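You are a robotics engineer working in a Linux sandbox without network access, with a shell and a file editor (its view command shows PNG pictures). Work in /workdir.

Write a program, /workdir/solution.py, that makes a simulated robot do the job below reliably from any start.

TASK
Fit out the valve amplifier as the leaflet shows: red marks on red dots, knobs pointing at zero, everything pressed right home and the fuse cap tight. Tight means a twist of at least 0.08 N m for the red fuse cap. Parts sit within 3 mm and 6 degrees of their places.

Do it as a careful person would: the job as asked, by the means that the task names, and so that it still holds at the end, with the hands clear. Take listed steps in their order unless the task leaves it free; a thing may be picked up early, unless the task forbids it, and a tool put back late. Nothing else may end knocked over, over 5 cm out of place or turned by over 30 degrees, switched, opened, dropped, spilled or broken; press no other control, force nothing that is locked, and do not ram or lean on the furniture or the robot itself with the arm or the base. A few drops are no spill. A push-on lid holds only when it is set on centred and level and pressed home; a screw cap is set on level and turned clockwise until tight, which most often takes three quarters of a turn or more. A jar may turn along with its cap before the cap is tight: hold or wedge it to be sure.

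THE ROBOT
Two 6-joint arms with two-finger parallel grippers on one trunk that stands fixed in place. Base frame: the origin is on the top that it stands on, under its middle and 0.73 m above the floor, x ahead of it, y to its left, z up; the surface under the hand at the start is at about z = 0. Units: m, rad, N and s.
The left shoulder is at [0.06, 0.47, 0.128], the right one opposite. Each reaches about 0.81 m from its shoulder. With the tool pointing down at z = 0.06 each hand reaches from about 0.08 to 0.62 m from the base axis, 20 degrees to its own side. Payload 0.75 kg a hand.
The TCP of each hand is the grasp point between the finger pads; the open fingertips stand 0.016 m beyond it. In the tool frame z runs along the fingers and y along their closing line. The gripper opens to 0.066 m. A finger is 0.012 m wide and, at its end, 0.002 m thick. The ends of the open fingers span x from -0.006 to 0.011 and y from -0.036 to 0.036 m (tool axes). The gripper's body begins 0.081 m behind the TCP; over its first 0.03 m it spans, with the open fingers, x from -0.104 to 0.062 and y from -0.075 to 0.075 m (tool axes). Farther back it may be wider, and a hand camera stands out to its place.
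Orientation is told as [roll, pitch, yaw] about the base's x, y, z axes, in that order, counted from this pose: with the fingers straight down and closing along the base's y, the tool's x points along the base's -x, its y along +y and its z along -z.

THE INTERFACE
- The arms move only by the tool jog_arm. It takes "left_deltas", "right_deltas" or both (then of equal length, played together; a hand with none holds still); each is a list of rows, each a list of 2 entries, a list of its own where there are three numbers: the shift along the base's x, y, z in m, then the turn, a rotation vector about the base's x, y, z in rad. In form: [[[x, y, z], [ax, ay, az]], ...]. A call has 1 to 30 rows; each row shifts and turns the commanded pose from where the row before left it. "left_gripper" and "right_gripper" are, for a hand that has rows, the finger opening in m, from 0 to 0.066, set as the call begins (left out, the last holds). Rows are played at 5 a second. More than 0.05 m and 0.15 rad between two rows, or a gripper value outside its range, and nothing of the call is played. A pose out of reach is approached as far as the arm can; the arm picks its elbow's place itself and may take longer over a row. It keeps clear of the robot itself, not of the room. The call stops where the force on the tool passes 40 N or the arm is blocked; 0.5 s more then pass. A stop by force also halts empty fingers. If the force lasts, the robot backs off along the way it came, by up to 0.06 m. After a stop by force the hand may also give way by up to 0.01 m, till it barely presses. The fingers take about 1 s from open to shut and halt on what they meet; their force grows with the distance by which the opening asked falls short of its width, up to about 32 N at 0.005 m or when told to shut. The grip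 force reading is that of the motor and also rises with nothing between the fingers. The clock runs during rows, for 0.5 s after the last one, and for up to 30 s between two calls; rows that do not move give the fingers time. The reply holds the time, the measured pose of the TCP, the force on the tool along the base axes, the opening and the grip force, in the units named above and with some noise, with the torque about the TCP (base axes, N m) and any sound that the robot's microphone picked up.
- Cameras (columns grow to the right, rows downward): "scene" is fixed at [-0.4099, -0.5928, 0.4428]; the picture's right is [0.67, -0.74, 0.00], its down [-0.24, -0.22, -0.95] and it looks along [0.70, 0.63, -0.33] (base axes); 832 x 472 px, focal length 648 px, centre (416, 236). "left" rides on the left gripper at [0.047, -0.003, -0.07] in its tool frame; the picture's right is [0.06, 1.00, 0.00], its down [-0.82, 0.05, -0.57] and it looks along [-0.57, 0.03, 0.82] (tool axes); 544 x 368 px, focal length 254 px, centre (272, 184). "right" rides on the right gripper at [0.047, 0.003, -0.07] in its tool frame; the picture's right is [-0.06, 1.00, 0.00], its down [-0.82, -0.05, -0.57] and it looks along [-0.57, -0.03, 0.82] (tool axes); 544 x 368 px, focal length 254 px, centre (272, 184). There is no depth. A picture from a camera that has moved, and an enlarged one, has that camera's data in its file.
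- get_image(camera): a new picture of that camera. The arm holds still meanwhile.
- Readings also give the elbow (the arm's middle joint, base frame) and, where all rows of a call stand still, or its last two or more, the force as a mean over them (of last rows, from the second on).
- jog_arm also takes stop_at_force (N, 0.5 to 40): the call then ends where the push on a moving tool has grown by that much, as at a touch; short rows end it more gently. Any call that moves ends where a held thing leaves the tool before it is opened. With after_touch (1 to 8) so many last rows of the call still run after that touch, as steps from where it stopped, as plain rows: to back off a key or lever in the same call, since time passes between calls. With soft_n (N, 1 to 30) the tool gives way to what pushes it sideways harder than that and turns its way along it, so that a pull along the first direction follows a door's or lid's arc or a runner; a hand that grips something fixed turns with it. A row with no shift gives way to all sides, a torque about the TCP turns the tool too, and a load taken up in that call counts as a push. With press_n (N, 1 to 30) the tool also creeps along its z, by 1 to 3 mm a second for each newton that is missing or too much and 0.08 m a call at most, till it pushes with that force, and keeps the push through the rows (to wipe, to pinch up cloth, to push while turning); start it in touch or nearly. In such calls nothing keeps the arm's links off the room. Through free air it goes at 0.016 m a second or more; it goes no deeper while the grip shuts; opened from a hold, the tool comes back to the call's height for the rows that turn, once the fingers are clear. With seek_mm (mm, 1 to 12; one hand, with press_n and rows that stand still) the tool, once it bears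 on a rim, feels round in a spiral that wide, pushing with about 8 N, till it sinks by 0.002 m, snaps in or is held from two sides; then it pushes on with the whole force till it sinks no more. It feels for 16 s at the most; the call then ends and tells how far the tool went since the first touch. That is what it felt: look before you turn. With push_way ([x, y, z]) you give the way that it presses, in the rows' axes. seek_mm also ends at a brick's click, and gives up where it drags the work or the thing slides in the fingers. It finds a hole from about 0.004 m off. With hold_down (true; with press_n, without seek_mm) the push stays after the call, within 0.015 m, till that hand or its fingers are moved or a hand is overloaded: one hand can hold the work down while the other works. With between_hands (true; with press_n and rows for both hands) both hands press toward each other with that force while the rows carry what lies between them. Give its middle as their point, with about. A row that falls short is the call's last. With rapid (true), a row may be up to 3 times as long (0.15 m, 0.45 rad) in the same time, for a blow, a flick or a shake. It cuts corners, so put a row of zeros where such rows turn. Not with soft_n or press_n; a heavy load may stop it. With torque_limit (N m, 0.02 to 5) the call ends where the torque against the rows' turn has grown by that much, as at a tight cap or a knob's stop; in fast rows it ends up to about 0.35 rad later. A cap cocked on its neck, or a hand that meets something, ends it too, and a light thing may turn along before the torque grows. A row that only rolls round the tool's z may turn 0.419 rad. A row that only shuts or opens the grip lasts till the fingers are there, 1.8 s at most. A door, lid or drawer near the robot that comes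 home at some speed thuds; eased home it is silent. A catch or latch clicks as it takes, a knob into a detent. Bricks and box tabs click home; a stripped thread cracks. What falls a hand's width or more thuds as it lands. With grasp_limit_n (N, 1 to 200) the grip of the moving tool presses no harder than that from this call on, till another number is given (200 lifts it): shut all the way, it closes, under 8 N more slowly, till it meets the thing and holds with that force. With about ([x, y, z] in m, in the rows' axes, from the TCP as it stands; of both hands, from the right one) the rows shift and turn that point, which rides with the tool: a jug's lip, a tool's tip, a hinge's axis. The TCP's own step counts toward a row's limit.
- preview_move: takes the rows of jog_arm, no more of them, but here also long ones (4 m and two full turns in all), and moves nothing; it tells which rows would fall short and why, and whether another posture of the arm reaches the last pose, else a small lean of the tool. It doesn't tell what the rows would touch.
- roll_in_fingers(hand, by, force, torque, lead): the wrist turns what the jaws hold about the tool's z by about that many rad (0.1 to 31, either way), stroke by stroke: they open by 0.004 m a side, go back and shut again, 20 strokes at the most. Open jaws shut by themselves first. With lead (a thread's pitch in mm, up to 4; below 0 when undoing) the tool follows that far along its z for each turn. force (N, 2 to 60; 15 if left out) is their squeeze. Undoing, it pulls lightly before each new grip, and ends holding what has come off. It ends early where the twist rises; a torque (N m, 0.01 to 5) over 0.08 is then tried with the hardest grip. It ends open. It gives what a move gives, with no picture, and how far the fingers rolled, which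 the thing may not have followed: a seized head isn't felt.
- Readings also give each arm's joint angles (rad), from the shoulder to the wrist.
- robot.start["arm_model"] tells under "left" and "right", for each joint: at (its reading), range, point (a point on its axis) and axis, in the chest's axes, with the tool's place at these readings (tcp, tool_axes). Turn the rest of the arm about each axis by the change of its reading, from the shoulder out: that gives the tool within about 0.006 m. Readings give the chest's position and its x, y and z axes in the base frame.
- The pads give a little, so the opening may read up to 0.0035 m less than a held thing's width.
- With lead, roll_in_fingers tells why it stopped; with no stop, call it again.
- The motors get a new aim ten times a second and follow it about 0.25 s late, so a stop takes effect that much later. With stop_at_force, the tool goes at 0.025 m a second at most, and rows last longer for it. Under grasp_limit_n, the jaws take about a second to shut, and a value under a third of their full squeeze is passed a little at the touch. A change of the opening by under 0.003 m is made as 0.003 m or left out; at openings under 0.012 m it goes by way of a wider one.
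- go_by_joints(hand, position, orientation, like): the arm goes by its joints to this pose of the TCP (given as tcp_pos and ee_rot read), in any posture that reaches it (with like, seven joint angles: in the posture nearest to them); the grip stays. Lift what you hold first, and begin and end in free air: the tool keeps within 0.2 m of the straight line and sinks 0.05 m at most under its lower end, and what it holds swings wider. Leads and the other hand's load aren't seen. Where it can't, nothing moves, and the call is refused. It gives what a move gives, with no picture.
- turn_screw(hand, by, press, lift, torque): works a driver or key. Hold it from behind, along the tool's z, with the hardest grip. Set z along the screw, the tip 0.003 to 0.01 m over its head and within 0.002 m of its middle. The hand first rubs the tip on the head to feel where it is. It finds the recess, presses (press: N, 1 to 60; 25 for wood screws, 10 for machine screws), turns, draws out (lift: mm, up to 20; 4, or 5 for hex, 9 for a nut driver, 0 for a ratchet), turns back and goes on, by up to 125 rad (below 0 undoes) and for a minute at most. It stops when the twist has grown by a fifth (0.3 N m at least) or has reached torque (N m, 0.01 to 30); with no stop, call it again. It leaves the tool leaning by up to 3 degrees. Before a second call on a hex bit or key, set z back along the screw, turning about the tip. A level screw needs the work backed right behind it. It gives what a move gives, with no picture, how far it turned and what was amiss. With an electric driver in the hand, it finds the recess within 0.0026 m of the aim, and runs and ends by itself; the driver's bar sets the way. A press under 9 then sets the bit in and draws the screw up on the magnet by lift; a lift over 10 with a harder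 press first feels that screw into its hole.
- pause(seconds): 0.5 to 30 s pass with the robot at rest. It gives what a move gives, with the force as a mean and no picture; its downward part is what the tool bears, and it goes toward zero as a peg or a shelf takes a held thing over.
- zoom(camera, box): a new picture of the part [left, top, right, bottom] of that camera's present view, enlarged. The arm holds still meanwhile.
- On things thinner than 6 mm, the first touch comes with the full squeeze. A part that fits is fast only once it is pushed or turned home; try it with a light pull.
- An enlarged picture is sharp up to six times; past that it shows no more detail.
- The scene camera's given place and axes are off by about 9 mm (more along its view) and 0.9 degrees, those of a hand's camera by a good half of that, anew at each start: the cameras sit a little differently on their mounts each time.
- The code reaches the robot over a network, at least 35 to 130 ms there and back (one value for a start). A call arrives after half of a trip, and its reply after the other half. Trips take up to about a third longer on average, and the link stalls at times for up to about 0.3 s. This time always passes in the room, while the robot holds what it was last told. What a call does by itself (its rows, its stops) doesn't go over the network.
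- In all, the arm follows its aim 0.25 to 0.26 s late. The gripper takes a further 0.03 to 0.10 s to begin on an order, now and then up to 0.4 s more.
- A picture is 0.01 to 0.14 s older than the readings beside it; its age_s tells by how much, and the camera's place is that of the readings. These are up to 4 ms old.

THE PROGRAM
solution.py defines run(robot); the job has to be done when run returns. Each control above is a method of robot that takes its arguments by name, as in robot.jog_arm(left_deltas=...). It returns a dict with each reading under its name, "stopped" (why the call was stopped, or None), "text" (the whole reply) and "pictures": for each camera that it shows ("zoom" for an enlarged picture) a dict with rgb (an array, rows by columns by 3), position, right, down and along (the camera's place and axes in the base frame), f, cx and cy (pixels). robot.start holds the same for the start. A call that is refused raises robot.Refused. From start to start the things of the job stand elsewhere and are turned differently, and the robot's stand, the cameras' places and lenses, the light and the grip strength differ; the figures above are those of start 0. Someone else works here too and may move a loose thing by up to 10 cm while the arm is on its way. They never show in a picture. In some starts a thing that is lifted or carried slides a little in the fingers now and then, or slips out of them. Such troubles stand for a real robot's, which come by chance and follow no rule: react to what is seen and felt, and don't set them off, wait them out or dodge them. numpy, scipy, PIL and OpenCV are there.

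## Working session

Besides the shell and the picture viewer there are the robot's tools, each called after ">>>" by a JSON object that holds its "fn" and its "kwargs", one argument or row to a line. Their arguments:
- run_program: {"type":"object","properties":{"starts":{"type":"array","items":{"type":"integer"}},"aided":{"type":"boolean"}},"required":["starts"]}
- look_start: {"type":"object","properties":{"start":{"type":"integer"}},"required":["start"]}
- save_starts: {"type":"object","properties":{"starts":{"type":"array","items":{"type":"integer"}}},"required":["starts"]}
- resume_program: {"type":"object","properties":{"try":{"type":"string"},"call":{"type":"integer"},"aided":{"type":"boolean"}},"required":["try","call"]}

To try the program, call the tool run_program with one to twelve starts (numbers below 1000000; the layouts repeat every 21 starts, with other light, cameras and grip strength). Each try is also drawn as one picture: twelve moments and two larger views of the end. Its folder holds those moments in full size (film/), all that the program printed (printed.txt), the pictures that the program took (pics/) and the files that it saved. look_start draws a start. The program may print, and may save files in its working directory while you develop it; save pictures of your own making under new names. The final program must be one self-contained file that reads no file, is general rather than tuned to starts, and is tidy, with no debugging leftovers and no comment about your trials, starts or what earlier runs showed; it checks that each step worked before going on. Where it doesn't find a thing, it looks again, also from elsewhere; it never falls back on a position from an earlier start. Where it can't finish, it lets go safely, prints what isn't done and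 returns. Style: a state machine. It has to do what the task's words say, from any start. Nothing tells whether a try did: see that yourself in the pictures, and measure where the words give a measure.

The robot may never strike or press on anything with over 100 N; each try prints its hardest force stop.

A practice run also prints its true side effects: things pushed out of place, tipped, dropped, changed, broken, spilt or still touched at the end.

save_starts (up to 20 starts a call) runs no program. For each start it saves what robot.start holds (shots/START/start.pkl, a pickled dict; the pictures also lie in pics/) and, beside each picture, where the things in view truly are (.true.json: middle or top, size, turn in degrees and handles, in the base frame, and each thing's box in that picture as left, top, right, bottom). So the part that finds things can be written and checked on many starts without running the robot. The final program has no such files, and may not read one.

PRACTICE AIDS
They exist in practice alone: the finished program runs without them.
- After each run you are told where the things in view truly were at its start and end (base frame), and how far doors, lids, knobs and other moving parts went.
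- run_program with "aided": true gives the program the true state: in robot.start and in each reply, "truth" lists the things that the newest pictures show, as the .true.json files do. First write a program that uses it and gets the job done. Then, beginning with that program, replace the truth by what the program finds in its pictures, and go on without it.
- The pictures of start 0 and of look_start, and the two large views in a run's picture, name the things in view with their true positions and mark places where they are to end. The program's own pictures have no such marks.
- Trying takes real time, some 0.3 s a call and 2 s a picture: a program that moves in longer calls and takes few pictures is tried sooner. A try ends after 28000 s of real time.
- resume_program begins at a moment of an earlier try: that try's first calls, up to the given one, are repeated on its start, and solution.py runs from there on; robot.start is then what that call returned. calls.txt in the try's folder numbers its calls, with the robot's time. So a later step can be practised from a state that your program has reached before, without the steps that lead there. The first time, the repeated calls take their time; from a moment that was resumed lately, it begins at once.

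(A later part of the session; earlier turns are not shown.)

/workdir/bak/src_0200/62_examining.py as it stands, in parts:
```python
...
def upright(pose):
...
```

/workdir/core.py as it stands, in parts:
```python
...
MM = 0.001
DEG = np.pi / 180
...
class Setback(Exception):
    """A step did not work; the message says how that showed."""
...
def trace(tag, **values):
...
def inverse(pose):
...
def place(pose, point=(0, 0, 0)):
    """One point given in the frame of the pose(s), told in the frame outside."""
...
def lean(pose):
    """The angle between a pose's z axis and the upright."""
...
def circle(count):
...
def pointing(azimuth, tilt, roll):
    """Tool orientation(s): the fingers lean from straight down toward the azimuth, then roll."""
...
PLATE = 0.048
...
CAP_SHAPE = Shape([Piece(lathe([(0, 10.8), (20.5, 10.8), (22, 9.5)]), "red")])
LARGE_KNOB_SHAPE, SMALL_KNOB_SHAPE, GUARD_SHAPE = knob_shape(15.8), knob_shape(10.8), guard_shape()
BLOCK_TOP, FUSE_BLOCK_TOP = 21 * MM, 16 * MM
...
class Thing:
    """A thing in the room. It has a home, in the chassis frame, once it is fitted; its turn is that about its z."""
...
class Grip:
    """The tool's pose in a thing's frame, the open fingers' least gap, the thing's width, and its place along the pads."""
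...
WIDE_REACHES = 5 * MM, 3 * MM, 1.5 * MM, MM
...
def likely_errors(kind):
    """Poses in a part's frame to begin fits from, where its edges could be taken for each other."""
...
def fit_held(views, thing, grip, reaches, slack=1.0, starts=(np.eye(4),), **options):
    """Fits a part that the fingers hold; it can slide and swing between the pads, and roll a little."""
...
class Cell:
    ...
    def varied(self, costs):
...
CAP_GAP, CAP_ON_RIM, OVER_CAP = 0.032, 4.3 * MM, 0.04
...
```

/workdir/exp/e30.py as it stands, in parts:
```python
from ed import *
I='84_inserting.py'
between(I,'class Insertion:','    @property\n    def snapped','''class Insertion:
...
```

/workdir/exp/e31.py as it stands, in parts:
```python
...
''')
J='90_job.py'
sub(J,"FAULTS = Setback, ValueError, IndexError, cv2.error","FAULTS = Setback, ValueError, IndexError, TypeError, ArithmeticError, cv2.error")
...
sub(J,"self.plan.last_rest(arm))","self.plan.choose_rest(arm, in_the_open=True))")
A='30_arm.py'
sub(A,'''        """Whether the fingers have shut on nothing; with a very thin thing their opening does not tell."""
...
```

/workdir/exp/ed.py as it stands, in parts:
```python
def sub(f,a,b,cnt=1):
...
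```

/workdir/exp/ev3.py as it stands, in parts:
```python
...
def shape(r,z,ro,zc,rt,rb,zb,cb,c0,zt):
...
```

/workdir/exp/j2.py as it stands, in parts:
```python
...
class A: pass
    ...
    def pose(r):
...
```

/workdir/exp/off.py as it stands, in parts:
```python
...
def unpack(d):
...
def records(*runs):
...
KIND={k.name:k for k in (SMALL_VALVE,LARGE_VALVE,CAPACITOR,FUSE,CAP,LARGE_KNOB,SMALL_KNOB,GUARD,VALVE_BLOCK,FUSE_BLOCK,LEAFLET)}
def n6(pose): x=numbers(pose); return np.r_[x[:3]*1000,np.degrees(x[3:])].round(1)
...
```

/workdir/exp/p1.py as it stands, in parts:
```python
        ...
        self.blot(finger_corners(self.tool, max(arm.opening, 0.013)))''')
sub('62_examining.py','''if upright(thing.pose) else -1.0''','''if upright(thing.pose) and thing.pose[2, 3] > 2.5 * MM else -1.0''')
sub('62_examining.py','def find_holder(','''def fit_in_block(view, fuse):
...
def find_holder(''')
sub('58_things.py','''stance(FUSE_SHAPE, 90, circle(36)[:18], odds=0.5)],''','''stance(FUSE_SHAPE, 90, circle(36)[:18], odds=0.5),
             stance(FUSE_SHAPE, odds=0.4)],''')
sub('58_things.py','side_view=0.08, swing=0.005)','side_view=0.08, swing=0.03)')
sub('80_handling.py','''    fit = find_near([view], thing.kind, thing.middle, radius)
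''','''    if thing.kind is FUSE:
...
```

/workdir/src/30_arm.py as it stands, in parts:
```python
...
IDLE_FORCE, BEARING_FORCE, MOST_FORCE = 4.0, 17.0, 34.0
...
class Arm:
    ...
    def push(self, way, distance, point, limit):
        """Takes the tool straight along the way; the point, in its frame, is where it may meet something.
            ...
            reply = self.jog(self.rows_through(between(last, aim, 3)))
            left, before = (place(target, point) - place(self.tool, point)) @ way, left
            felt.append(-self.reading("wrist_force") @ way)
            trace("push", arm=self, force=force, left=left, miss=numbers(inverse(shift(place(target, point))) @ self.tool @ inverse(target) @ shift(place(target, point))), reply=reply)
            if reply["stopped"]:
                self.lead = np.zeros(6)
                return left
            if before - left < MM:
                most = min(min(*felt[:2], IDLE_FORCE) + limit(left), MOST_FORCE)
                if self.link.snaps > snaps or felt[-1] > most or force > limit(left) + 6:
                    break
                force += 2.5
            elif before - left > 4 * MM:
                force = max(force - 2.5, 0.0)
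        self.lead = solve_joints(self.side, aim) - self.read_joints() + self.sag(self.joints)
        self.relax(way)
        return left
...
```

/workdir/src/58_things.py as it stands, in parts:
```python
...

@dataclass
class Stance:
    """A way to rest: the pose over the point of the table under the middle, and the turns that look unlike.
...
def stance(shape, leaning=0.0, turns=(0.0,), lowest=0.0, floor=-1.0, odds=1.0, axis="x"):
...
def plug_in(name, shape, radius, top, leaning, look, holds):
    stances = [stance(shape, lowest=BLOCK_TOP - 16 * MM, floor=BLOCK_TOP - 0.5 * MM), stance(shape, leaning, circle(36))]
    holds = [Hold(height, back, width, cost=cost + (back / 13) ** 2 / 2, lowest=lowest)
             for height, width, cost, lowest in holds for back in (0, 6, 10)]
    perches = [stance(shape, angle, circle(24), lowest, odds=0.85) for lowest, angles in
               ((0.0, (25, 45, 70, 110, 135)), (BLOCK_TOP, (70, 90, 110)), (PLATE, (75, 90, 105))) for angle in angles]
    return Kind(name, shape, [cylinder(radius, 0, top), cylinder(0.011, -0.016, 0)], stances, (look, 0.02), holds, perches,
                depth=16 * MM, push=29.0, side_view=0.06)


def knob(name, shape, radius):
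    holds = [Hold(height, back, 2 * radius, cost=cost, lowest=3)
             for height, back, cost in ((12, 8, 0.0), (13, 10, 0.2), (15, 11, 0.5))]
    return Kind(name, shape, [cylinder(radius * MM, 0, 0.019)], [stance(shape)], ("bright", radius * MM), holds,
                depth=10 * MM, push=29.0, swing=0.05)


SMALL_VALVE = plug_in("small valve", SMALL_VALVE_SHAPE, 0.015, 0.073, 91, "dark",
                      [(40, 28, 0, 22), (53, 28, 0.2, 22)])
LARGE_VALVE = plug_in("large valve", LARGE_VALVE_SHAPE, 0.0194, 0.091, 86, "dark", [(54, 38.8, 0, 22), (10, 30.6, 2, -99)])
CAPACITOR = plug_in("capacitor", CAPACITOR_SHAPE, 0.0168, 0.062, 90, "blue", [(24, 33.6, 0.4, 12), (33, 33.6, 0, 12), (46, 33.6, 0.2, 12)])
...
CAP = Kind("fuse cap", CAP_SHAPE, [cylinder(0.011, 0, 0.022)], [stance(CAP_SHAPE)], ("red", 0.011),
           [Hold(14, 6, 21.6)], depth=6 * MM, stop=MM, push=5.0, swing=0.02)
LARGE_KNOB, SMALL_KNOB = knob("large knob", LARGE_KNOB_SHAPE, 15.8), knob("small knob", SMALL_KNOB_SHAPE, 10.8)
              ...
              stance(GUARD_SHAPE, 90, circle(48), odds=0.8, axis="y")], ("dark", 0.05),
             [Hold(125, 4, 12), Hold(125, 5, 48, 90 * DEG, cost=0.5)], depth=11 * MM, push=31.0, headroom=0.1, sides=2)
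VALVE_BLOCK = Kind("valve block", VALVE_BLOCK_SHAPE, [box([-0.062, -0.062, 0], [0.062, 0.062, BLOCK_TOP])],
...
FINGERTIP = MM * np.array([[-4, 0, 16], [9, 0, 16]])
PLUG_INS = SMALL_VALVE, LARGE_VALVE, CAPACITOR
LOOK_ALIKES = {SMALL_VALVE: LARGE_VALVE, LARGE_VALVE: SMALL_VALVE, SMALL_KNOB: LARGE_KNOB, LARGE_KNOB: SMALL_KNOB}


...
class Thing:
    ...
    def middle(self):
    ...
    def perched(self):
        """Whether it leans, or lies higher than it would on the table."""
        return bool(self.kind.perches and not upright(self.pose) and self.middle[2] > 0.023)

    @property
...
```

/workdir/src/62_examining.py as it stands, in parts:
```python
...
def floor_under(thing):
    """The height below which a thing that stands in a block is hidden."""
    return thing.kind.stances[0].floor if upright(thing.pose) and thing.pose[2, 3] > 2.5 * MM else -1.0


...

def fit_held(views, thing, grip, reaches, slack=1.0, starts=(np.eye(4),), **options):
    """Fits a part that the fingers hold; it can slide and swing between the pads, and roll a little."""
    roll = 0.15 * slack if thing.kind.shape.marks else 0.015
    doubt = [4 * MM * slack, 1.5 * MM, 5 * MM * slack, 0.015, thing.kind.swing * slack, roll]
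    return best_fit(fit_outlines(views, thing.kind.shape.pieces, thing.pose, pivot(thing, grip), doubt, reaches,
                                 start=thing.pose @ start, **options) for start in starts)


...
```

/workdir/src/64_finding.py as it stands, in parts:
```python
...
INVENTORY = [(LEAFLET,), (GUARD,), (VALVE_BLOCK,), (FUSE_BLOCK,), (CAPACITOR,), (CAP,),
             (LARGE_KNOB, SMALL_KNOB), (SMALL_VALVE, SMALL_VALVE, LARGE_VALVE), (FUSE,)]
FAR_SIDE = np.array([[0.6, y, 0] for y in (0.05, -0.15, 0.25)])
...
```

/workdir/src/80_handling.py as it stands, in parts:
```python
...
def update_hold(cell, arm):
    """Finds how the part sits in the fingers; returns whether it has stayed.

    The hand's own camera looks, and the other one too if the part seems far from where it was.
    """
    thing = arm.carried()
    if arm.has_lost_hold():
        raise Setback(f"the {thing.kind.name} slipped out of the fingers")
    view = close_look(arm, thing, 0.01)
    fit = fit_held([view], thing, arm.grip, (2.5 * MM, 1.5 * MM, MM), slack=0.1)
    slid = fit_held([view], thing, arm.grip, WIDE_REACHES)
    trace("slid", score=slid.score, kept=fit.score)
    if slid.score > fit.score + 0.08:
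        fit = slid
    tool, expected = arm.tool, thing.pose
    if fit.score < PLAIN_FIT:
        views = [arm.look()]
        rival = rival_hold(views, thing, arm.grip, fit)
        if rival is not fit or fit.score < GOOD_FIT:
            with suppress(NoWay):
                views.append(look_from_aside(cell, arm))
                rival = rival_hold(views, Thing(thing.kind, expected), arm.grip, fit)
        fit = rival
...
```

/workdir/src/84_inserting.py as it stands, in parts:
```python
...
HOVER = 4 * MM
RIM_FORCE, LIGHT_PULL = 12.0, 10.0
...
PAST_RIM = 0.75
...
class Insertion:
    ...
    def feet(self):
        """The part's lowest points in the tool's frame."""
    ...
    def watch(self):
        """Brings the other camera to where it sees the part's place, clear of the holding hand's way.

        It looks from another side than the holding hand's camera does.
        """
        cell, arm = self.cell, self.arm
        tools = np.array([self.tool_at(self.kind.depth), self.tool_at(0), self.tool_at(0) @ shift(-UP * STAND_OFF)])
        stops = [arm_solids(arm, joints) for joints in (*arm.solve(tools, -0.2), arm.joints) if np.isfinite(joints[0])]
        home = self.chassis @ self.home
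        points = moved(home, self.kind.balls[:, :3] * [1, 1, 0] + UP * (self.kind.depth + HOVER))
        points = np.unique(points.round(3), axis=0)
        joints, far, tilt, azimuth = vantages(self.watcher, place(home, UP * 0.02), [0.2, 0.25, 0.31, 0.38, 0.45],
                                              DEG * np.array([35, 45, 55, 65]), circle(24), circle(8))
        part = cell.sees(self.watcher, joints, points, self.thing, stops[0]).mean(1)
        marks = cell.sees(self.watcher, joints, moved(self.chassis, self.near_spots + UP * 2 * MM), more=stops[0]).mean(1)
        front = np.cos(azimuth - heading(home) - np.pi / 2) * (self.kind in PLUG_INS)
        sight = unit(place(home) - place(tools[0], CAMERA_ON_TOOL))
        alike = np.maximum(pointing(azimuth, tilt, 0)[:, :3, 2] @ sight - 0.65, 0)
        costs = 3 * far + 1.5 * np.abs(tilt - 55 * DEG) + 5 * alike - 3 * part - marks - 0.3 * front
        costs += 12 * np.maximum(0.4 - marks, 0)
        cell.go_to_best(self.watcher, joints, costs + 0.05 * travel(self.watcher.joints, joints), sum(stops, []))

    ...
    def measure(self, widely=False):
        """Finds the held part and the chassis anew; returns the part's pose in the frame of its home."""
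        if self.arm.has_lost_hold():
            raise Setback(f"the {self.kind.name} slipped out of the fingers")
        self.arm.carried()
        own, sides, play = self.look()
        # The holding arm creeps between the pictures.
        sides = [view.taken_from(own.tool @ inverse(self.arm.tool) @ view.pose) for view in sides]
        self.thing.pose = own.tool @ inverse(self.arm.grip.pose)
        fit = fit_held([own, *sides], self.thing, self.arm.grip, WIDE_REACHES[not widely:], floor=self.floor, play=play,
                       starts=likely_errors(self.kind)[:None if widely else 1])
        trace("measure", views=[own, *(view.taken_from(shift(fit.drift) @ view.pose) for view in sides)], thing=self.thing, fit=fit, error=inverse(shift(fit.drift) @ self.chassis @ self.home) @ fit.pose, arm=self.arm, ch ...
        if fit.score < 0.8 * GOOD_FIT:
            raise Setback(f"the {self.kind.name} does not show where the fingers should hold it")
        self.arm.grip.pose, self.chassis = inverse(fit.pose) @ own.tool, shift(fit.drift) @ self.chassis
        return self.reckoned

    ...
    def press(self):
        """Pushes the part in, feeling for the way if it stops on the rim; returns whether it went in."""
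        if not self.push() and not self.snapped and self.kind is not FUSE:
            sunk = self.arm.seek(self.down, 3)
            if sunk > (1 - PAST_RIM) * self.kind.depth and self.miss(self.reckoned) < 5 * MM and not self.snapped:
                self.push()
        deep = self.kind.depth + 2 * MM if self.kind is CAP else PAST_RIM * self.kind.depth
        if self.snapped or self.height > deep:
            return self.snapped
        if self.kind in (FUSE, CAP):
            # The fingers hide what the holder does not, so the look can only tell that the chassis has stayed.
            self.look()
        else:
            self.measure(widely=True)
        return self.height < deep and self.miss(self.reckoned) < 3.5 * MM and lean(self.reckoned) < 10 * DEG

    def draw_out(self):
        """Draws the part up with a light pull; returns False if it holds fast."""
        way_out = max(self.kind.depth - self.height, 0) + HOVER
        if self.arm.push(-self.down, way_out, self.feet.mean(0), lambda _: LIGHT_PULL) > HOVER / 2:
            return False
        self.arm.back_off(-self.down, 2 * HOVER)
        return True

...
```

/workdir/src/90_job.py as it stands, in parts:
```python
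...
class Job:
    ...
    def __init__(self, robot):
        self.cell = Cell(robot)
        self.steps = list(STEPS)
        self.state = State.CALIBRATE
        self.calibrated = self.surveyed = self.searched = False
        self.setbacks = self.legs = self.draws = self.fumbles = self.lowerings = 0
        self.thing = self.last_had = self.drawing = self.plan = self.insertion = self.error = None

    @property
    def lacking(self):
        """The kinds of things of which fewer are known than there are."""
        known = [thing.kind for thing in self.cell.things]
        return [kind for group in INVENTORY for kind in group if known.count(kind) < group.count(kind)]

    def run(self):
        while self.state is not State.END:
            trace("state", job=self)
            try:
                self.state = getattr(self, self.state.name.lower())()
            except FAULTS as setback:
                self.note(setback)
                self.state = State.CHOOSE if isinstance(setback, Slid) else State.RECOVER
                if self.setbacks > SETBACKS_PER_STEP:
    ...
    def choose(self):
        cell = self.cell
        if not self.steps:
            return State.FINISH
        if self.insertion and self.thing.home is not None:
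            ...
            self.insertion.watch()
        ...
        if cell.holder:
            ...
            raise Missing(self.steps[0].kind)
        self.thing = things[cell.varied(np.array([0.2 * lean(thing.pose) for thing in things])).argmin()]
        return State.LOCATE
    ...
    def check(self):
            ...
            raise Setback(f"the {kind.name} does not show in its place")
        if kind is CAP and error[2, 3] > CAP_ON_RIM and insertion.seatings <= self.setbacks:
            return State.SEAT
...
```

```bash
cd /workdir; cat exp/off.py | head -70; cat exp/h2.py | head -150 | cut -c1-200
```

```text
import sys; sys.path[:0]=['/workdir','/workdir/exp']
from core import *
import pickle, time, json, glob
from PIL import Image
np.set_printoptions(precision=2,suppress=True,linewidth=200)
class FakeRobot:
    def __init__(s,start): s.start=start
def arms_for(start):
    link=Link(FakeRobot(start)); return link,{n:Arm(link,n) for n in SIDES}
def save(name,im): Image.fromarray(np.clip(im,0,255).astype(np.uint8)).save('/workdir/v/'+name)
def sheet(name,ims,cols,scale=1.0):
    ims=[cv2.resize(np.clip(i,0,255).astype(np.uint8),None,fx=scale,fy=scale,interpolation=cv2.INTER_AREA if scale<1 else cv2.INTER_CUBIC) for i in ims]
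    h=max(i.shape[0] for i in ims); w=max(i.shape[1] for i in ims); rows=-(-len(ims)//cols)
    o=np.zeros((rows*h,cols*w,3),np.uint8)
    for k,i in enumerate(ims): o[k//cols*h:k//cols*h+i.shape[0],k%cols*w:k%cols*w+i.shape[1]]=i
    save(name,o)
def dots(im,px,col=(255,0,255),r=1):
    for p in np.reshape(px,(-1,2)):
        if np.abs(p).max()<5000: cv2.circle(im,(int(p[0]*16),int(p[1]*16)),int(r*16),col,-1 if r<=1.5 else 1,cv2.LINE_AA,4)
def text(im,t,y=14,col=(255,255,0)): cv2.putText(im,str(t),(3,y),cv2.FONT_HERSHEY_SIMPLEX,0.5,col,1,cv2.LINE_AA)
def u8(v): return np.ascontiguousarray(np.clip(v.rgb,0,255).astype(np.uint8))
class _A:
    def __init__(s,n): s.name=n; s.side=SIDES[n]
def unpack(d):
    v=View.__new__(View); v.__dict__.update(d); v.rgb=d['rgb'].astype(np.float32); v.arm=_A(d['name']); v.smoothed={}; v.inner=cv2.erode(v.free,np.ones((7,7),np.uint8),borderValue=0); return v
def load(path): return [unpack(d) for d in pickle.load(open(path,'rb'))]
def rect(v,T,xr,yr,ppm=6,gamma=0.7,gridstep=5):
    """plane z=0 of pose T, mm ranges; x right, y up"""
    xs=np.arange(xr[0]*ppm,xr[1]*ppm)/ppm; ys=np.arange(yr[1]*ppm,yr[0]*ppm,-1)/ppm
    im=sample(v.rgb,v.project(moved(T,plane(xs*MM,ys*MM,0.0))),cv2.INTER_CUBIC)
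    im=np.ascontiguousarray(np.clip(255*(np.clip(im,0,255)/255)**gamma*1.1,0,255).astype(np.uint8)); o=im.copy()
    for x in range(-300,300,gridstep):
        if xr[0]<x<xr[1]:
            c=int((x-xr[0])*ppm); cv2.line(o,(c,0),(c,im.shape[0]),(0,255,255) if x%(2*gridstep)==0 else (0,120,160),1)
            if x%(2*gridstep)==0: cv2.putText(im,str(x),(c+1,10),0,0.35,(255,255,0),1,cv2.LINE_AA); cv2.putText(o,str(x),(c+1,10),0,0.35,(255,255,0),1,cv2.LINE_AA)
        if yr[0]<x<yr[1]:
            c=int((yr[1]-x)*ppm); cv2.line(o,(0,c),(im.shape[1],c),(0,255,255) if x%(2*gridstep)==0 else (0,120,160),1)
            if x%(2*gridstep)==0: cv2.putText(im,str(x),(1,c-1),0,0.35,(255,255,0),1,cv2.LINE_AA); cv2.putText(o,str(x),(1,c-1),0,0.35,(255,255,0),1,cv2.LINE_AA)
    return cv2.addWeighted(im,0.7,o,0.3,0)

COL={'dark':(0,255,0),'bright':(0,200,255),'red':(255,255,0),'blue':(255,255,0),'wood':(0,80,255),'cream':(255,0,255),'any':(255,0,255)}
def overlay(v,pieces,pose,floor=-1,im=None,gamma=0.75):
    if im is None: im=np.ascontiguousarray((255*(v.rgb/255)**gamma).astype(np.uint8))
    L=outline(v,pieces,pose,1.5*MM,floor=floor)
    for p,o in zip(L.pixels,L.owners): dots(im,p,COL[pieces[o].look],0.7)
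    return im
def records(*runs):
    for r in runs:
        with open('/workdir/runs/%s/records.pkl'%r,'rb') as f:
            while True:
                try: d=pickle.load(f)
                except Exception: break
                d['run']=r; yield d
KIND={k.name:k for k in (SMALL_VALVE,LARGE_VALVE,CAPACITOR,FUSE,CAP,LARGE_KNOB,SMALL_KNOB,GUARD,VALVE_BLOCK,FUSE_BLOCK,LEAFLET)}
def n6(pose): x=numbers(pose); return np.r_[x[:3]*1000,np.degrees(x[3:])].round(1)
def crop(v,im,pts,pad=0.25,size=360):
    p=v.project(pts); lo,hi=p.min(0),p.max(0); c=(lo+hi)/2; h=(hi-lo).max()*(0.5+pad); s=size/(2*h)
    M=np.float32([[s,0,size/2-s*c[0]],[0,s,size/2-s*c[1]]]); return cv2.warpAffine(im,M,(size,size),flags=cv2.INTER_CUBIC),M
def closeup(v,shape,pose,floor=-1,size=360,label='',pieces=None,gamma=0.7):
    im,M=crop(v,(255*(v.rgb/255)**gamma).astype(np.uint8),moved(pose,shape.corners),0.12,size); pieces=pieces or shape.pieces
    L=outline(v,pieces,pose,2.0*MM,floor=floor)
    for p,o in zip(L.pixels@M[:,:2].T+M[:,2],L.owners): dots(im,p,COL[pieces[o].look],0.9)
    text(im,label); return im
import sys,os; sys.path[:0]=['/workdir','/workdir/exp']
os.environ.setdefault('OMP_NUM_THREADS','1'); os.environ.setdefault('OPENBLAS_NUM_THREADS','1')
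import core
from core import *
from dev import *
import copyreg, traceback, resource, builtins
cv2.setNumThreads(1)
NAMES={'small valve':SMALL_VALVE,'large valve':LARGE_VALVE,'blue can capacitor':CAPACITOR,'red fuse cap':CAP,'large cream knob':LARGE_KNOB,'small cream knob':SMALL_KNOB,'valve guard':GUARD,'beech valv
TRUE={k.name:n for n,k in NAMES.items()}
COL={'dark':(0,255,0),'bright':(0,200,255),'red':(255,255,0),'blue':(255,255,0),'wood':(0,80,255),'cream':(255,0,255),'any':(255,0,255)}
class T: n=0; robot=None; f=None; base=0; job=None; seen={}; marks=[]; handled=None
KINDS={k.name:k for k in NAMES.values()}
def kind_named(n): return KINDS[n]
copyreg.pickle(Kind,lambda k:(kind_named,(k.name,)))
def link_from(r,snaps): l=Link.__new__(Link); l.snaps=snaps; l.readings=r; return l
copyreg.pickle(Link,lambda l:(link_from,(slim(l.readings),l.snaps)))
def ncall(): return len(T.robot.calls)+T.base
def now(): return '[%d|%.0f]'%(ncall(),T.robot.t)
def n6(pose): x=numbers(pose); return np.r_[x[:3]*1000,np.degrees(x[3:])].round(1)
def shot(v,tag,things=(),label='',chassis=None,floor=-1):
    im=np.ascontiguousarray((255*(v.rgb/255)**0.75*(0.75+0.25*v.free[...,None])).astype(np.uint8))
    def dot(p,c,r=0.7): cv2.circle(im,(int(p[0]*16),int(p[1]*16)),int(r*16),c,-1,cv2.LINE_AA,4)
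    for pieces,pose in things:
        L=outline(v,pieces,pose,2*MM if len(things)==1 else 5*MM,floor=floor)
        for p,o in zip(L.pixels,L.owners): dot(p,COL[pieces[o].look])
    if chassis is not None:
        for p in v.project(moved(chassis,SPOT_PLACES)):
            if abs(p).max()<2000: dot(p,(255,128,0))
    T.n+=1; cv2.putText(im,'%d %s %s'%(T.n,tag,label),(3,14),0,0.5,(255,255,0),1,cv2.LINE_AA)
    os.makedirs('t',exist_ok=True); cv2.imwrite('t/%03d.jpg'%T.n,im[...,::-1],[1,88]); return T.n
def keep(**k):
    if T.f is None: T.f=open('records.pkl','wb')
    pickle.dump(dict(k,call=ncall(),truth=dict(T.robot.truth)),T.f); T.f.flush()
def true_rel(kind,home):
    """true pose of the part against its home: mm x y z, yaw, tilt"""
    tr=T.robot.truth
    if TRUE[kind.name] not in tr or 'amplifier chassis' not in tr: return ''
    c=tr['amplifier chassis'][0]; C=on_table(*c['centre'][:2],np.radians(c['yaw'])); want=place(home,kind.shape.middle)
    t=min(tr[TRUE[kind.name]],key=lambda t:length(place(inverse(C),t['centre'])-want))
    return 'TRUE %s yaw %.0f tilt %.0f'%(((place(inverse(C),t['centre'])-want)*1000).round(0),np.degrees(wrapped(np.radians(t['yaw']-c['yaw']))),t['tilt'])
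def hook(name,k,r):
    if name in('jog_arm',) and (r.get('stopped') or r.get('heard')): P(now(),'!!',r.get('stopped') or '',r.get('heard') or '')
    j=T.job; busy=TRUE[j.thing.kind.name] if j and j.thing else None
    if j and j.cell.holder: T.handled=busy
    if name not in('start','get_image','zoom'): return
    for n,ts in T.robot.fresh.items():
        if 'key' in n: continue
        old=T.seen.setdefault(n,[]); used=set()
        dist=lambda t,o: length(np.subtract(t['centre'],o['centre']))+0.0008*abs(np.degrees(wrapped(np.radians(t['yaw']-o['yaw']))))
        for t in sorted(ts,key=lambda t:min([dist(t,o) for o in old]+[9])):
            d=[dist(t,o)+9*(i in used) for i,o in enumerate(old)]
            if len(old)<(2 if n=='small valve' else 1) and (not d or min(d)>0.02): used.add(len(old)); old.append(t); continue
            i=int(np.argmin(d)); used.add(i); mine=n==T.handled
            if d[i]>0.0035 and not mine: P(now(),'MOVED',n,old[i]['centre'],old[i]['yaw'],old[i]['tilt'],'->',t['centre'],t['yaw'],t['tilt'])
            if d[i]>0.0035 or mine: old[i]=t
        if n==T.handled and not j.cell.holder and not j.insertion and j.state is State.LOCATE: T.handled=None
def trace(tag,**k):
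    if 'fit' in k:
        f,th=k['fit'],k['thing']; views=k.get('views') or [k['view']]
        pieces=th.kind.shape.pieces if len(f.support)==len(th.kind.shape.pieces) else th.kind.shape.body
        ns=[shot(v,tag,[(pieces,f.pose)],'%s %.2f'%(th.kind.name,f.score),chassis=k.get('chassis')) for v in views]
        arm=k.get('arm')
        keep(tag=tag,n=ns,views=[pack(v) for v in views],kind=th.kind.name,prior=th.pose,pose=f.pose,score=f.score,grip=arm and arm.grip and vars(arm.grip).copy(),chassis=k.get('chassis'))
        extra=''
        if 'error' in k:
            extra=' marks %s ERR %s %s'%(T.marks[-2:],n6(k['error']@shift(UP*th.kind.shape.corners[:,2].min()*(tag=='measure'))),true_rel(th.kind,T.job.insertion.home))
        if tag=='mark': i=len(th.kind.shape.body); extra=' mark %.2f %.0f'%(f.support[i],f.amount[i]*1000)
        if tag=='swung': extra=' (stayed %.2f)'%k['stayed']
        if tag=='held': extra=' (slid %.2f kept %.2f)'%T.slid
        P(now(),tag,ns,th.kind.name,'%.2f'%f.score,'d',n6(inverse(th.pose)@f.pose),extra)
    elif tag=='seek':
        a=k['arm']
        if k['before']: T.tool=a.tool
        else: P(now(),'SEEK moved',((place(a.tool)-place(T.tool))*1000).round(1),np.degrees(rotation_vector(a.tool@inverse(T.tool))).round(1))
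    elif tag=='slid': T.slid=(k['score'],k['kept'])
    elif tag=='marks': T.marks=T.marks[-1:]+[k['count']]
    elif tag=='push':
        a=k['arm']; P('   push F%.0f left %.1f'%(k['force'],k['left']*1000),(k['miss']*1000).round(1),a.reading('wrist_force'),k['reply']['stopped'] or '',k['reply'].get('heard') or '')
    elif tag=='grip':
        g=k['grip']; z=g.pose[:3,2]; P(now(),'grip',k['arm'].name,'cost %.2f h%.0f w%.0f tilt %.0f eye'%(k['cost'],place(g.pose,UP*g.back)[2]*1000,g.width*1000,np.degrees(np.arccos(-z[2]))),(place(g.p
    elif tag=='closed':
        a=k['arm']; P(now(),'closed %.1f gap %.0f F %.1f miss'%(a.opening*1000,k['gap']*1000,a.reading('finger_force')),n6(inverse(k['target'])@a.tool))
    elif tag=='above rest':
        a=k['arm']; P(now(),tag,n6(inverse(k['rest'])@a.carried().pose))
    elif tag=='state':
        j=k['job']; os.makedirs('cp',exist_ok=True); pickle.dump(j,open('cp/%d.pkl'%ncall(),'wb')); P(now(),'==',j.state.name,j.steps[0].kind.name if j.steps else '','cpu %.0f'%time.process_time())
    elif tag=='setback':
        e=k['setback']; tb=traceback.extract_tb(e.__traceback__)
        P(now(),'SETBACK',k['job'].state.name,type(e).__name__,e,'|',' '.join('%s:%d'%(f.name,f.lineno) for f in tb[1:]))
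    elif tag=='done':
        j=k['job']; P(now(),'DONE',j.thing.kind.name,'legs',j.legs+1,'snapped',j.insertion.snapped,'presses',j.insertion.presses,'tries',j.insertion.tries,true_rel(j.thing.kind,j.thing.home))
    elif tag=='chassis':
        c=T.robot.truth.get('amplifier chassis'); P(now(),tag,k['arm'].name,k['count'],None if k['chassis'] is None else n6(k['chassis']),c and (c[0]['centre'],c[0]['yaw']))
    elif tag=='identify': P('   identify',[q.name for q in k['kinds']],np.sort(k['scores'],1)[:,::-1][:,:4].round(2).tolist())
    elif tag=='survey':
        c=k['cell']; ns=[shot(v,tag,[(t.kind.shape.body,t.pose) for t in c.things]) for v in k['views']]
        keep(tag=tag,n=ns,views=[pack(v) for v in k['views']],chassis=c.chassis,things=[(t.kind.name,t.pose,t.home) for t in c.things]); o=[]
        for th in c.things:
            tr=[np.array(t['centre']) for t in T.seen.get(TRUE[th.kind.name],[])]
            if th.home is None: o.append('%s %s'%(th.kind.name,'%.0f'%(min(length(th.middle-x) for x in tr)*1000) if tr else (th.middle*1000).round()))
        P(now(),tag,ns[0],ns[-1],'; '.join(o),'clutter',len(c.clutter))
    else: P(now(),tag,' '.join('%s=%s'%(a,round(float(b),3) if isinstance(b,(float,np.floating)) else b) for a,b in k.items()))
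core.trace=trace
core.print=lambda *a: P(now(),'PRINT',*a) if a[0].startswith(('Not','All')) else None
def finish(robot):
    robot.get_image(camera='scene')
    a=T.job.cell.arms
    for arm in a: arm.look()
    P(now(),'END cpu %.0f rss %.0f'%(time.process_time(),resource.getrusage(0).ru_maxrss/1024))
    for s in STEPS: P('   FINAL',s.kind.name,true_rel(s.kind,s.home))
@guarded
def full(robot):
    T.robot=robot; robot.hook=hook; hook('start',{},robot.start); T.job=Job(robot); T.job.run(); finish(robot)
def resumed(run,call,prepare=None):
    @guarded
    def go(robot):
        T.robot=robot; T.base=call; robot.hook=hook
        T.job=j=pickle.load(open('/workdir/runs/%s/cp/%d.pkl'%(run,call),'rb')); j.cell.link.robot=robot
        if prepare: prepare(j)
        j.run(); finish(robot)
    return go
def custom(run,call,f):
    @guarded
    def go(robot):
        T.robot=robot; T.base=call; robot.hook=hook
        T.job=j=pickle.load(open('/workdir/runs/%s/cp/%d.pkl'%(run,call),'rb')); j.cell.link.robot=robot
        f(j)
    return go
def start_number(): return int(os.getcwd().split('start')[-1].split('_')[0])
def part(steps_for):
    @guarded
    def go(robot):
        T.robot=robot; robot.hook=hook; hook('start',{},robot.start); T.job=Job(robot); T.job.steps=steps_for(start_number()); T.job.run(); finish(robot)
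    return go
```

```bash
cd /workdir/exp; cat > kn.py <<'E'
from off import *
import os
runs=sorted(os.path.basename(p) for p in glob.glob('/workdir/runs/040_*')+glob.glob('/workdir/runs/037_*'))
ims=[]
for d in records(*runs):
    if d['tag']!='measure' or 'knob' not in d['kind']: continue
    k=KIND[d['kind']]; views=[unpack(v) for v in d['views']]; g=Grip(**d['grip']); th=Thing(k,d['prior'])
    floor=PLATE+MM
    near=fit_held(views,th,g,WIDE_REACHES[1:],floor=floor)
    tight=fit_held(views,th,g,(2*MM,1.5*MM,MM),slack=0.3,floor=floor)
    wide=fit_held(views,th,g,WIDE_REACHES,floor=floor,starts=likely_errors(k))
    f=lambda x:'%.2f %s'%(x.score,n6(inverse(th.pose)@x.pose)[[0,1,2,5]])
    big=max(abs(n6(inverse(th.pose)@wide.pose)[:3]).max(),abs(n6(inverse(th.pose)@d['pose'])[:3]).max())>2.5
    if big: print(d['run'],d['n'],d['kind'],len(views),'| tight',f(tight),'| near',f(near),'| wide',f(wide),'| run %.2f'%d['score'],n6(inverse(th.pose)@d['pose'])[[0,1,2,5]])
E
time python3 kn.py | cut -c1-220; ls /workdir/runs | tail -30 | tr '\n' ' '
```

```text
040_start107 [157, 158] large knob 2 | tight 0.67 [-0.1 -0.4  3.8 -0. ] | near 0.60 [-0.2 -0.   0.7  0.1] | wide 0.68 [-0.  -0.4  4.3 -0.1] | run 0.68 [-0.  -0.4  4.3 -0.1]
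040_start109 [183, 184] large knob 2 | tight 0.56 [ 0.2  1.1 -3.  -0.6] | near 0.60 [ 1.   1.7 -2.8 -1. ] | wide 0.60 [ 1.   1.7 -2.9 -1. ] | run 0.60 [ 1.   1.7 -2.9 -1. ]
040_start120 [212, 213] small knob 2 | tight 0.54 [ 0.1 -0.   0.1  0.3] | near 0.59 [ 0.2 -0.5  8.1 -3.4] | wide 0.60 [ 0.2 -0.5  7.9 -3.2] | run 0.60 [ 0.2 -0.5  7.9 -3.2]
040_start120 [214, 215] small knob 2 | tight 0.61 [-0.7 -0.3 -1.8  4.1] | near 0.57 [-0.8 -0.1 -2.9  3.4] | wide 0.59 [-0.7  0.1 -5.   1.1] | run 0.59 [-0.7  0.1 -5.   1.1]
040_start120 [216, 217] small knob 2 | tight 0.60 [ 0.5  0.1  1.2 -2.6] | near 0.63 [ 0.3 -0.1  3.3 -0.8] | wide 0.64 [ 0.3 -0.1  3.5 -0.7] | run 0.63 [ 0.3 -0.1  3.3 -0.8]
034_start116 034_start123 035_start92 036_start92 037_start100 037_start101 037_start102 037_start103 037_start104 037_start105 037_start93 037_start94 037_start96 037_start97 037_start98 037_start99 038_start93 039_start99 040_start106 040_start107 040_start109 040_start110 040_start112 040_start113 040_start114 040_start115 040_start117 040_start118 040_start119 040_start120 
real	0m15.613s
user	0m12.283s
sys	0m2.707s
```

```bash
cd /workdir; cat > /tmp/e1.py <<'E'
import sys; sys.path.insert(0,'/workdir/exp')
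from ed import *
sub('30_arm.py',"most = min(min(*felt[:2], IDLE_FORCE) + limit(left), MOST_FORCE)",
 "most = min(np.clip(min(felt[:2]), -IDLE_FORCE, IDLE_FORCE) + limit(left), MOST_FORCE)")
sub('84_inserting.py','''    @property
    def at_its_place(self):''','''    @property
    def deep(self):
        """Whether the held part is past the rim; the cap is turned on from there."""
        return self.height < (self.kind.depth + 2 * MM if self.kind is CAP else PAST_RIM * self.kind.depth)

    @property
    def at_its_place(self):''')
sub('84_inserting.py','''        deep = self.kind.depth + 2 * MM if self.kind is CAP else PAST_RIM * self.kind.depth
        if self.snapped or self.height > deep:
''','''        if self.snapped or not self.deep:
''')
sub('84_inserting.py',"return self.height < deep and self.miss","return self.deep and self.miss")
sub('84_inserting.py','''        if self.arm.push(-self.down, way_out, self.feet.mean(0), lambda _: LIGHT_PULL) > HOVER / 2:
            return False
''','''        left = self.arm.push(-self.down, way_out, self.feet.mean(0), lambda _: LIGHT_PULL)
        if left > HOVER / 2 and (self.deep or self.snapped):
            return False
''')
sub('84_inserting.py','''        It looks from another side than the holding hand's camera does.
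''','''        It looks from another side than the holding hand's camera does, and between the fingers at a knob.
''')
sub('84_inserting.py','''        alike = np.maximum(pointing(azimuth, tilt, 0)[:, :3, 2] @ sight - 0.65, 0)
        costs = 3 * far + 1.5 * np.abs(tilt - 55 * DEG) + 5 * alike - 3 * part - marks - 0.3 * front
''','''        ways = pointing(azimuth, tilt, 0)[:, :3, 2]
        alike = np.maximum(ways @ sight - 0.65, 0)
        hidden = (ways @ tools[0, :3, 1] / np.sin(tilt)) ** 4 * (self.kind in KNOBS)
        costs = 3 * far + 1.5 * np.abs(tilt - 55 * DEG) + 5 * alike + 1.5 * hidden - 3 * part - marks - 0.3 * front
''')
sub('84_inserting.py','''        fit = fit_held([own, *sides], self.thing, self.arm.grip, WIDE_REACHES[not widely:], floor=self.floor, play=play,
                       starts=likely_errors(self.kind)[:None if widely else 1])
''','''        fit_part = partial(fit_held, [own, *sides], self.thing, self.arm.grip, floor=self.floor, play=play)
        fit = fit_part(WIDE_REACHES[not widely:], starts=likely_errors(self.kind)[:None if widely else 1])
        if self.kind in KNOBS:
            fit = unless_beaten(fit_part(WIDE_REACHES[2:], slack=0.3), fit)
''')
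sub('62_examining.py','''def fit_held(''','''def unless_beaten(fit, rival, lead=0.08):
    return rival if rival.score > fit.score + lead else fit


def fit_held(''')
sub('80_handling.py','''    fit = fit_held([view], thing, arm.grip, (2.5 * MM, 1.5 * MM, MM), slack=0.1)
    slid = fit_held([view], thing, arm.grip, WIDE_REACHES)
    trace("slid", score=slid.score, kept=fit.score)
    if slid.score > fit.score + 0.08:
        fit = slid
''','''    kept = fit_held([view], thing, arm.grip, (2.5 * MM, 1.5 * MM, MM), slack=0.1)
    slid = fit_held([view], thing, arm.grip, WIDE_REACHES)
    trace("slid", score=slid.score, kept=kept.score)
    fit = unless_beaten(kept, slid)
''')
sub('58_things.py','''PLUG_INS = SMALL_VALVE, LARGE_VALVE, CAPACITOR
''','''PLUG_INS = SMALL_VALVE, LARGE_VALVE, CAPACITOR
KNOBS = LARGE_KNOB, SMALL_KNOB
''')
sub('64_finding.py',"(LARGE_KNOB, SMALL_KNOB), (SMALL_VALVE","KNOBS, (SMALL_VALVE")
# upright perches
sub('58_things.py','''               ((0.0, (25, 45, 70, 110, 135)), (BLOCK_TOP, (70, 90, 110)), (PLATE, (75, 90, 105))) for angle in angles]
''','''               ((0.0, (25, 45, 70, 110, 135)), (BLOCK_TOP, (70, 90, 110)), (PLATE, (75, 90, 105))) for angle in angles]
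    perches += raised(shape, (BLOCK_TOP, PLATE + 1.5 * MM))
''')
sub('58_things.py','''@dataclass
class Hold:''','''def raised(shape, heights=(BLOCK_TOP, PLATE), turns=(0.0,)):
    """Upright stances on top of the block or the chassis."""
    return [stance(shape, 0, turns, height, odds=0.85) for height in heights]


@dataclass
class Hold:''')
sub('58_things.py','''("bright", radius * MM), holds,
                depth=10 * MM''','''("bright", radius * MM), holds,
                raised(shape), depth=10 * MM''')
sub('58_things.py','''[Hold(14, 6, 21.6)], depth=6 * MM''','''[Hold(14, 6, 21.6)], raised(CAP_SHAPE), depth=6 * MM''')
sub('58_things.py','''Hold(125, 5, 48, 90 * DEG, cost=0.5)], depth=11 * MM,''','''Hold(125, 5, 48, 90 * DEG, cost=0.5)], raised(GUARD_SHAPE, [PLATE + 1.5 * MM], circle(48)[:24]),
             depth=11 * MM,''')
sub('58_things.py','''        """Whether it leans, or lies higher than it would on the table."""
        return bool(self.kind.perches and not upright(self.pose) and self.middle[2] > 0.023)
''','''        """Whether it rests higher than it would on the table or in its block."""
        usual = [place(rest.pose, self.kind.shape.middle)[2] for rest in self.kind.stances if upright(rest.pose) == upright(self.pose)]
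        return bool(self.kind.perches and self.middle[2] > max(usual, default=0) + 6 * MM)
''')
sub('62_examining.py','''    return thing.kind.stances[0].floor if upright(thing.pose) and thing.pose[2, 3] > 2.5 * MM else -1.0
''','''    in_block = upright(thing.pose) and thing.pose[2, 3] > 2.5 * MM and not thing.perched
    return thing.kind.stances[0].floor if in_block else -1.0
''')
sub('90_job.py','''        self.thing = things[cell.varied(np.array([0.2 * lean(thing.pose) for thing in things])).argmin()]''',
'''        self.thing = things[cell.varied(np.array([0.2 * lean(thing.pose) - 2 * thing.perched for thing in things])).argmin()]''')
sub('90_job.py','''        if kind is CAP and error[2, 3] > CAP_ON_RIM''','''        if not insertion.snapped and kind.stop < 0 and error[2, 3] > PAST_RIM * kind.depth:
            self.thing.pose, self.thing.home, self.insertion = self.thing.pose @ error, None, None
            raise Setback(f"the {kind.name} stands on the rim of its place")
        if kind is CAP and error[2, 3] > CAP_ON_RIM''')
E
python3 /tmp/e1.py && python3 build.py && grep -n "perched\|floor_under" src/*.py | cut -c1-170
```

```text
3240 lines
src/58_things.py:154:    def perched(self):
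src/62_examining.py:11:def floor_under(thing):
src/62_examining.py:13:    in_block = upright(thing.pose) and thing.pose[2, 3] > 2.5 * MM and not thing.perched
src/62_examining.py:24:        tumble = (0.15 if marks else 0.005, 8 * slack if thing.perched else 0.015)
src/62_examining.py:27:                        [slack, slack, slack if thing.perched else 1.2 * MM, *tumble, spin], reaches, floor_under(thing))
src/64_finding.py:63:            near = best_views(views if floor_under(thing) > 0 else bare_views, thing)
src/74_planning.py:102:    if thing.kind not in PLUG_INS or upright(thing.pose) or thing.perched or awkwardness(thing.pose) < HEMMED_IN:
src/80_handling.py:14:    points = points[points[:, 2] > floor_under(thing)][::max(1, len(points) // 12)]
src/80_handling.py:32:        return fit_in_block(view, thing) if floor_under(thing) > 0 else find_near([view], FUSE, thing.middle, radius, FUSE.stances[1:])
src/80_handling.py:34:    found = find_near([view], kind, thing.middle, radius, kind.stances + kind.perches * thing.perched)
src/80_handling.py:35:    return kept if kept.score > found.score + 0.06 * (not thing.perched) else found
src/80_handling.py:43:    tilts = (5, 20, 35, 50) if floor_under(thing) < 0 else (25, 35) if thing.kind is FUSE else (45, 55)
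src/80_handling.py:95:        turned = Thing(thing.kind, best_turn([view], shape, body.pose, floor_under(thing)))
src/80_handling.py:117:    in_fuse_block = thing.kind is FUSE and floor_under(thing) > 0
src/90_job.py:122:        self.thing = things[cell.varied(np.array([0.2 * lean(thing.pose) - 2 * thing.perched for thing in things])).argmin()]
```

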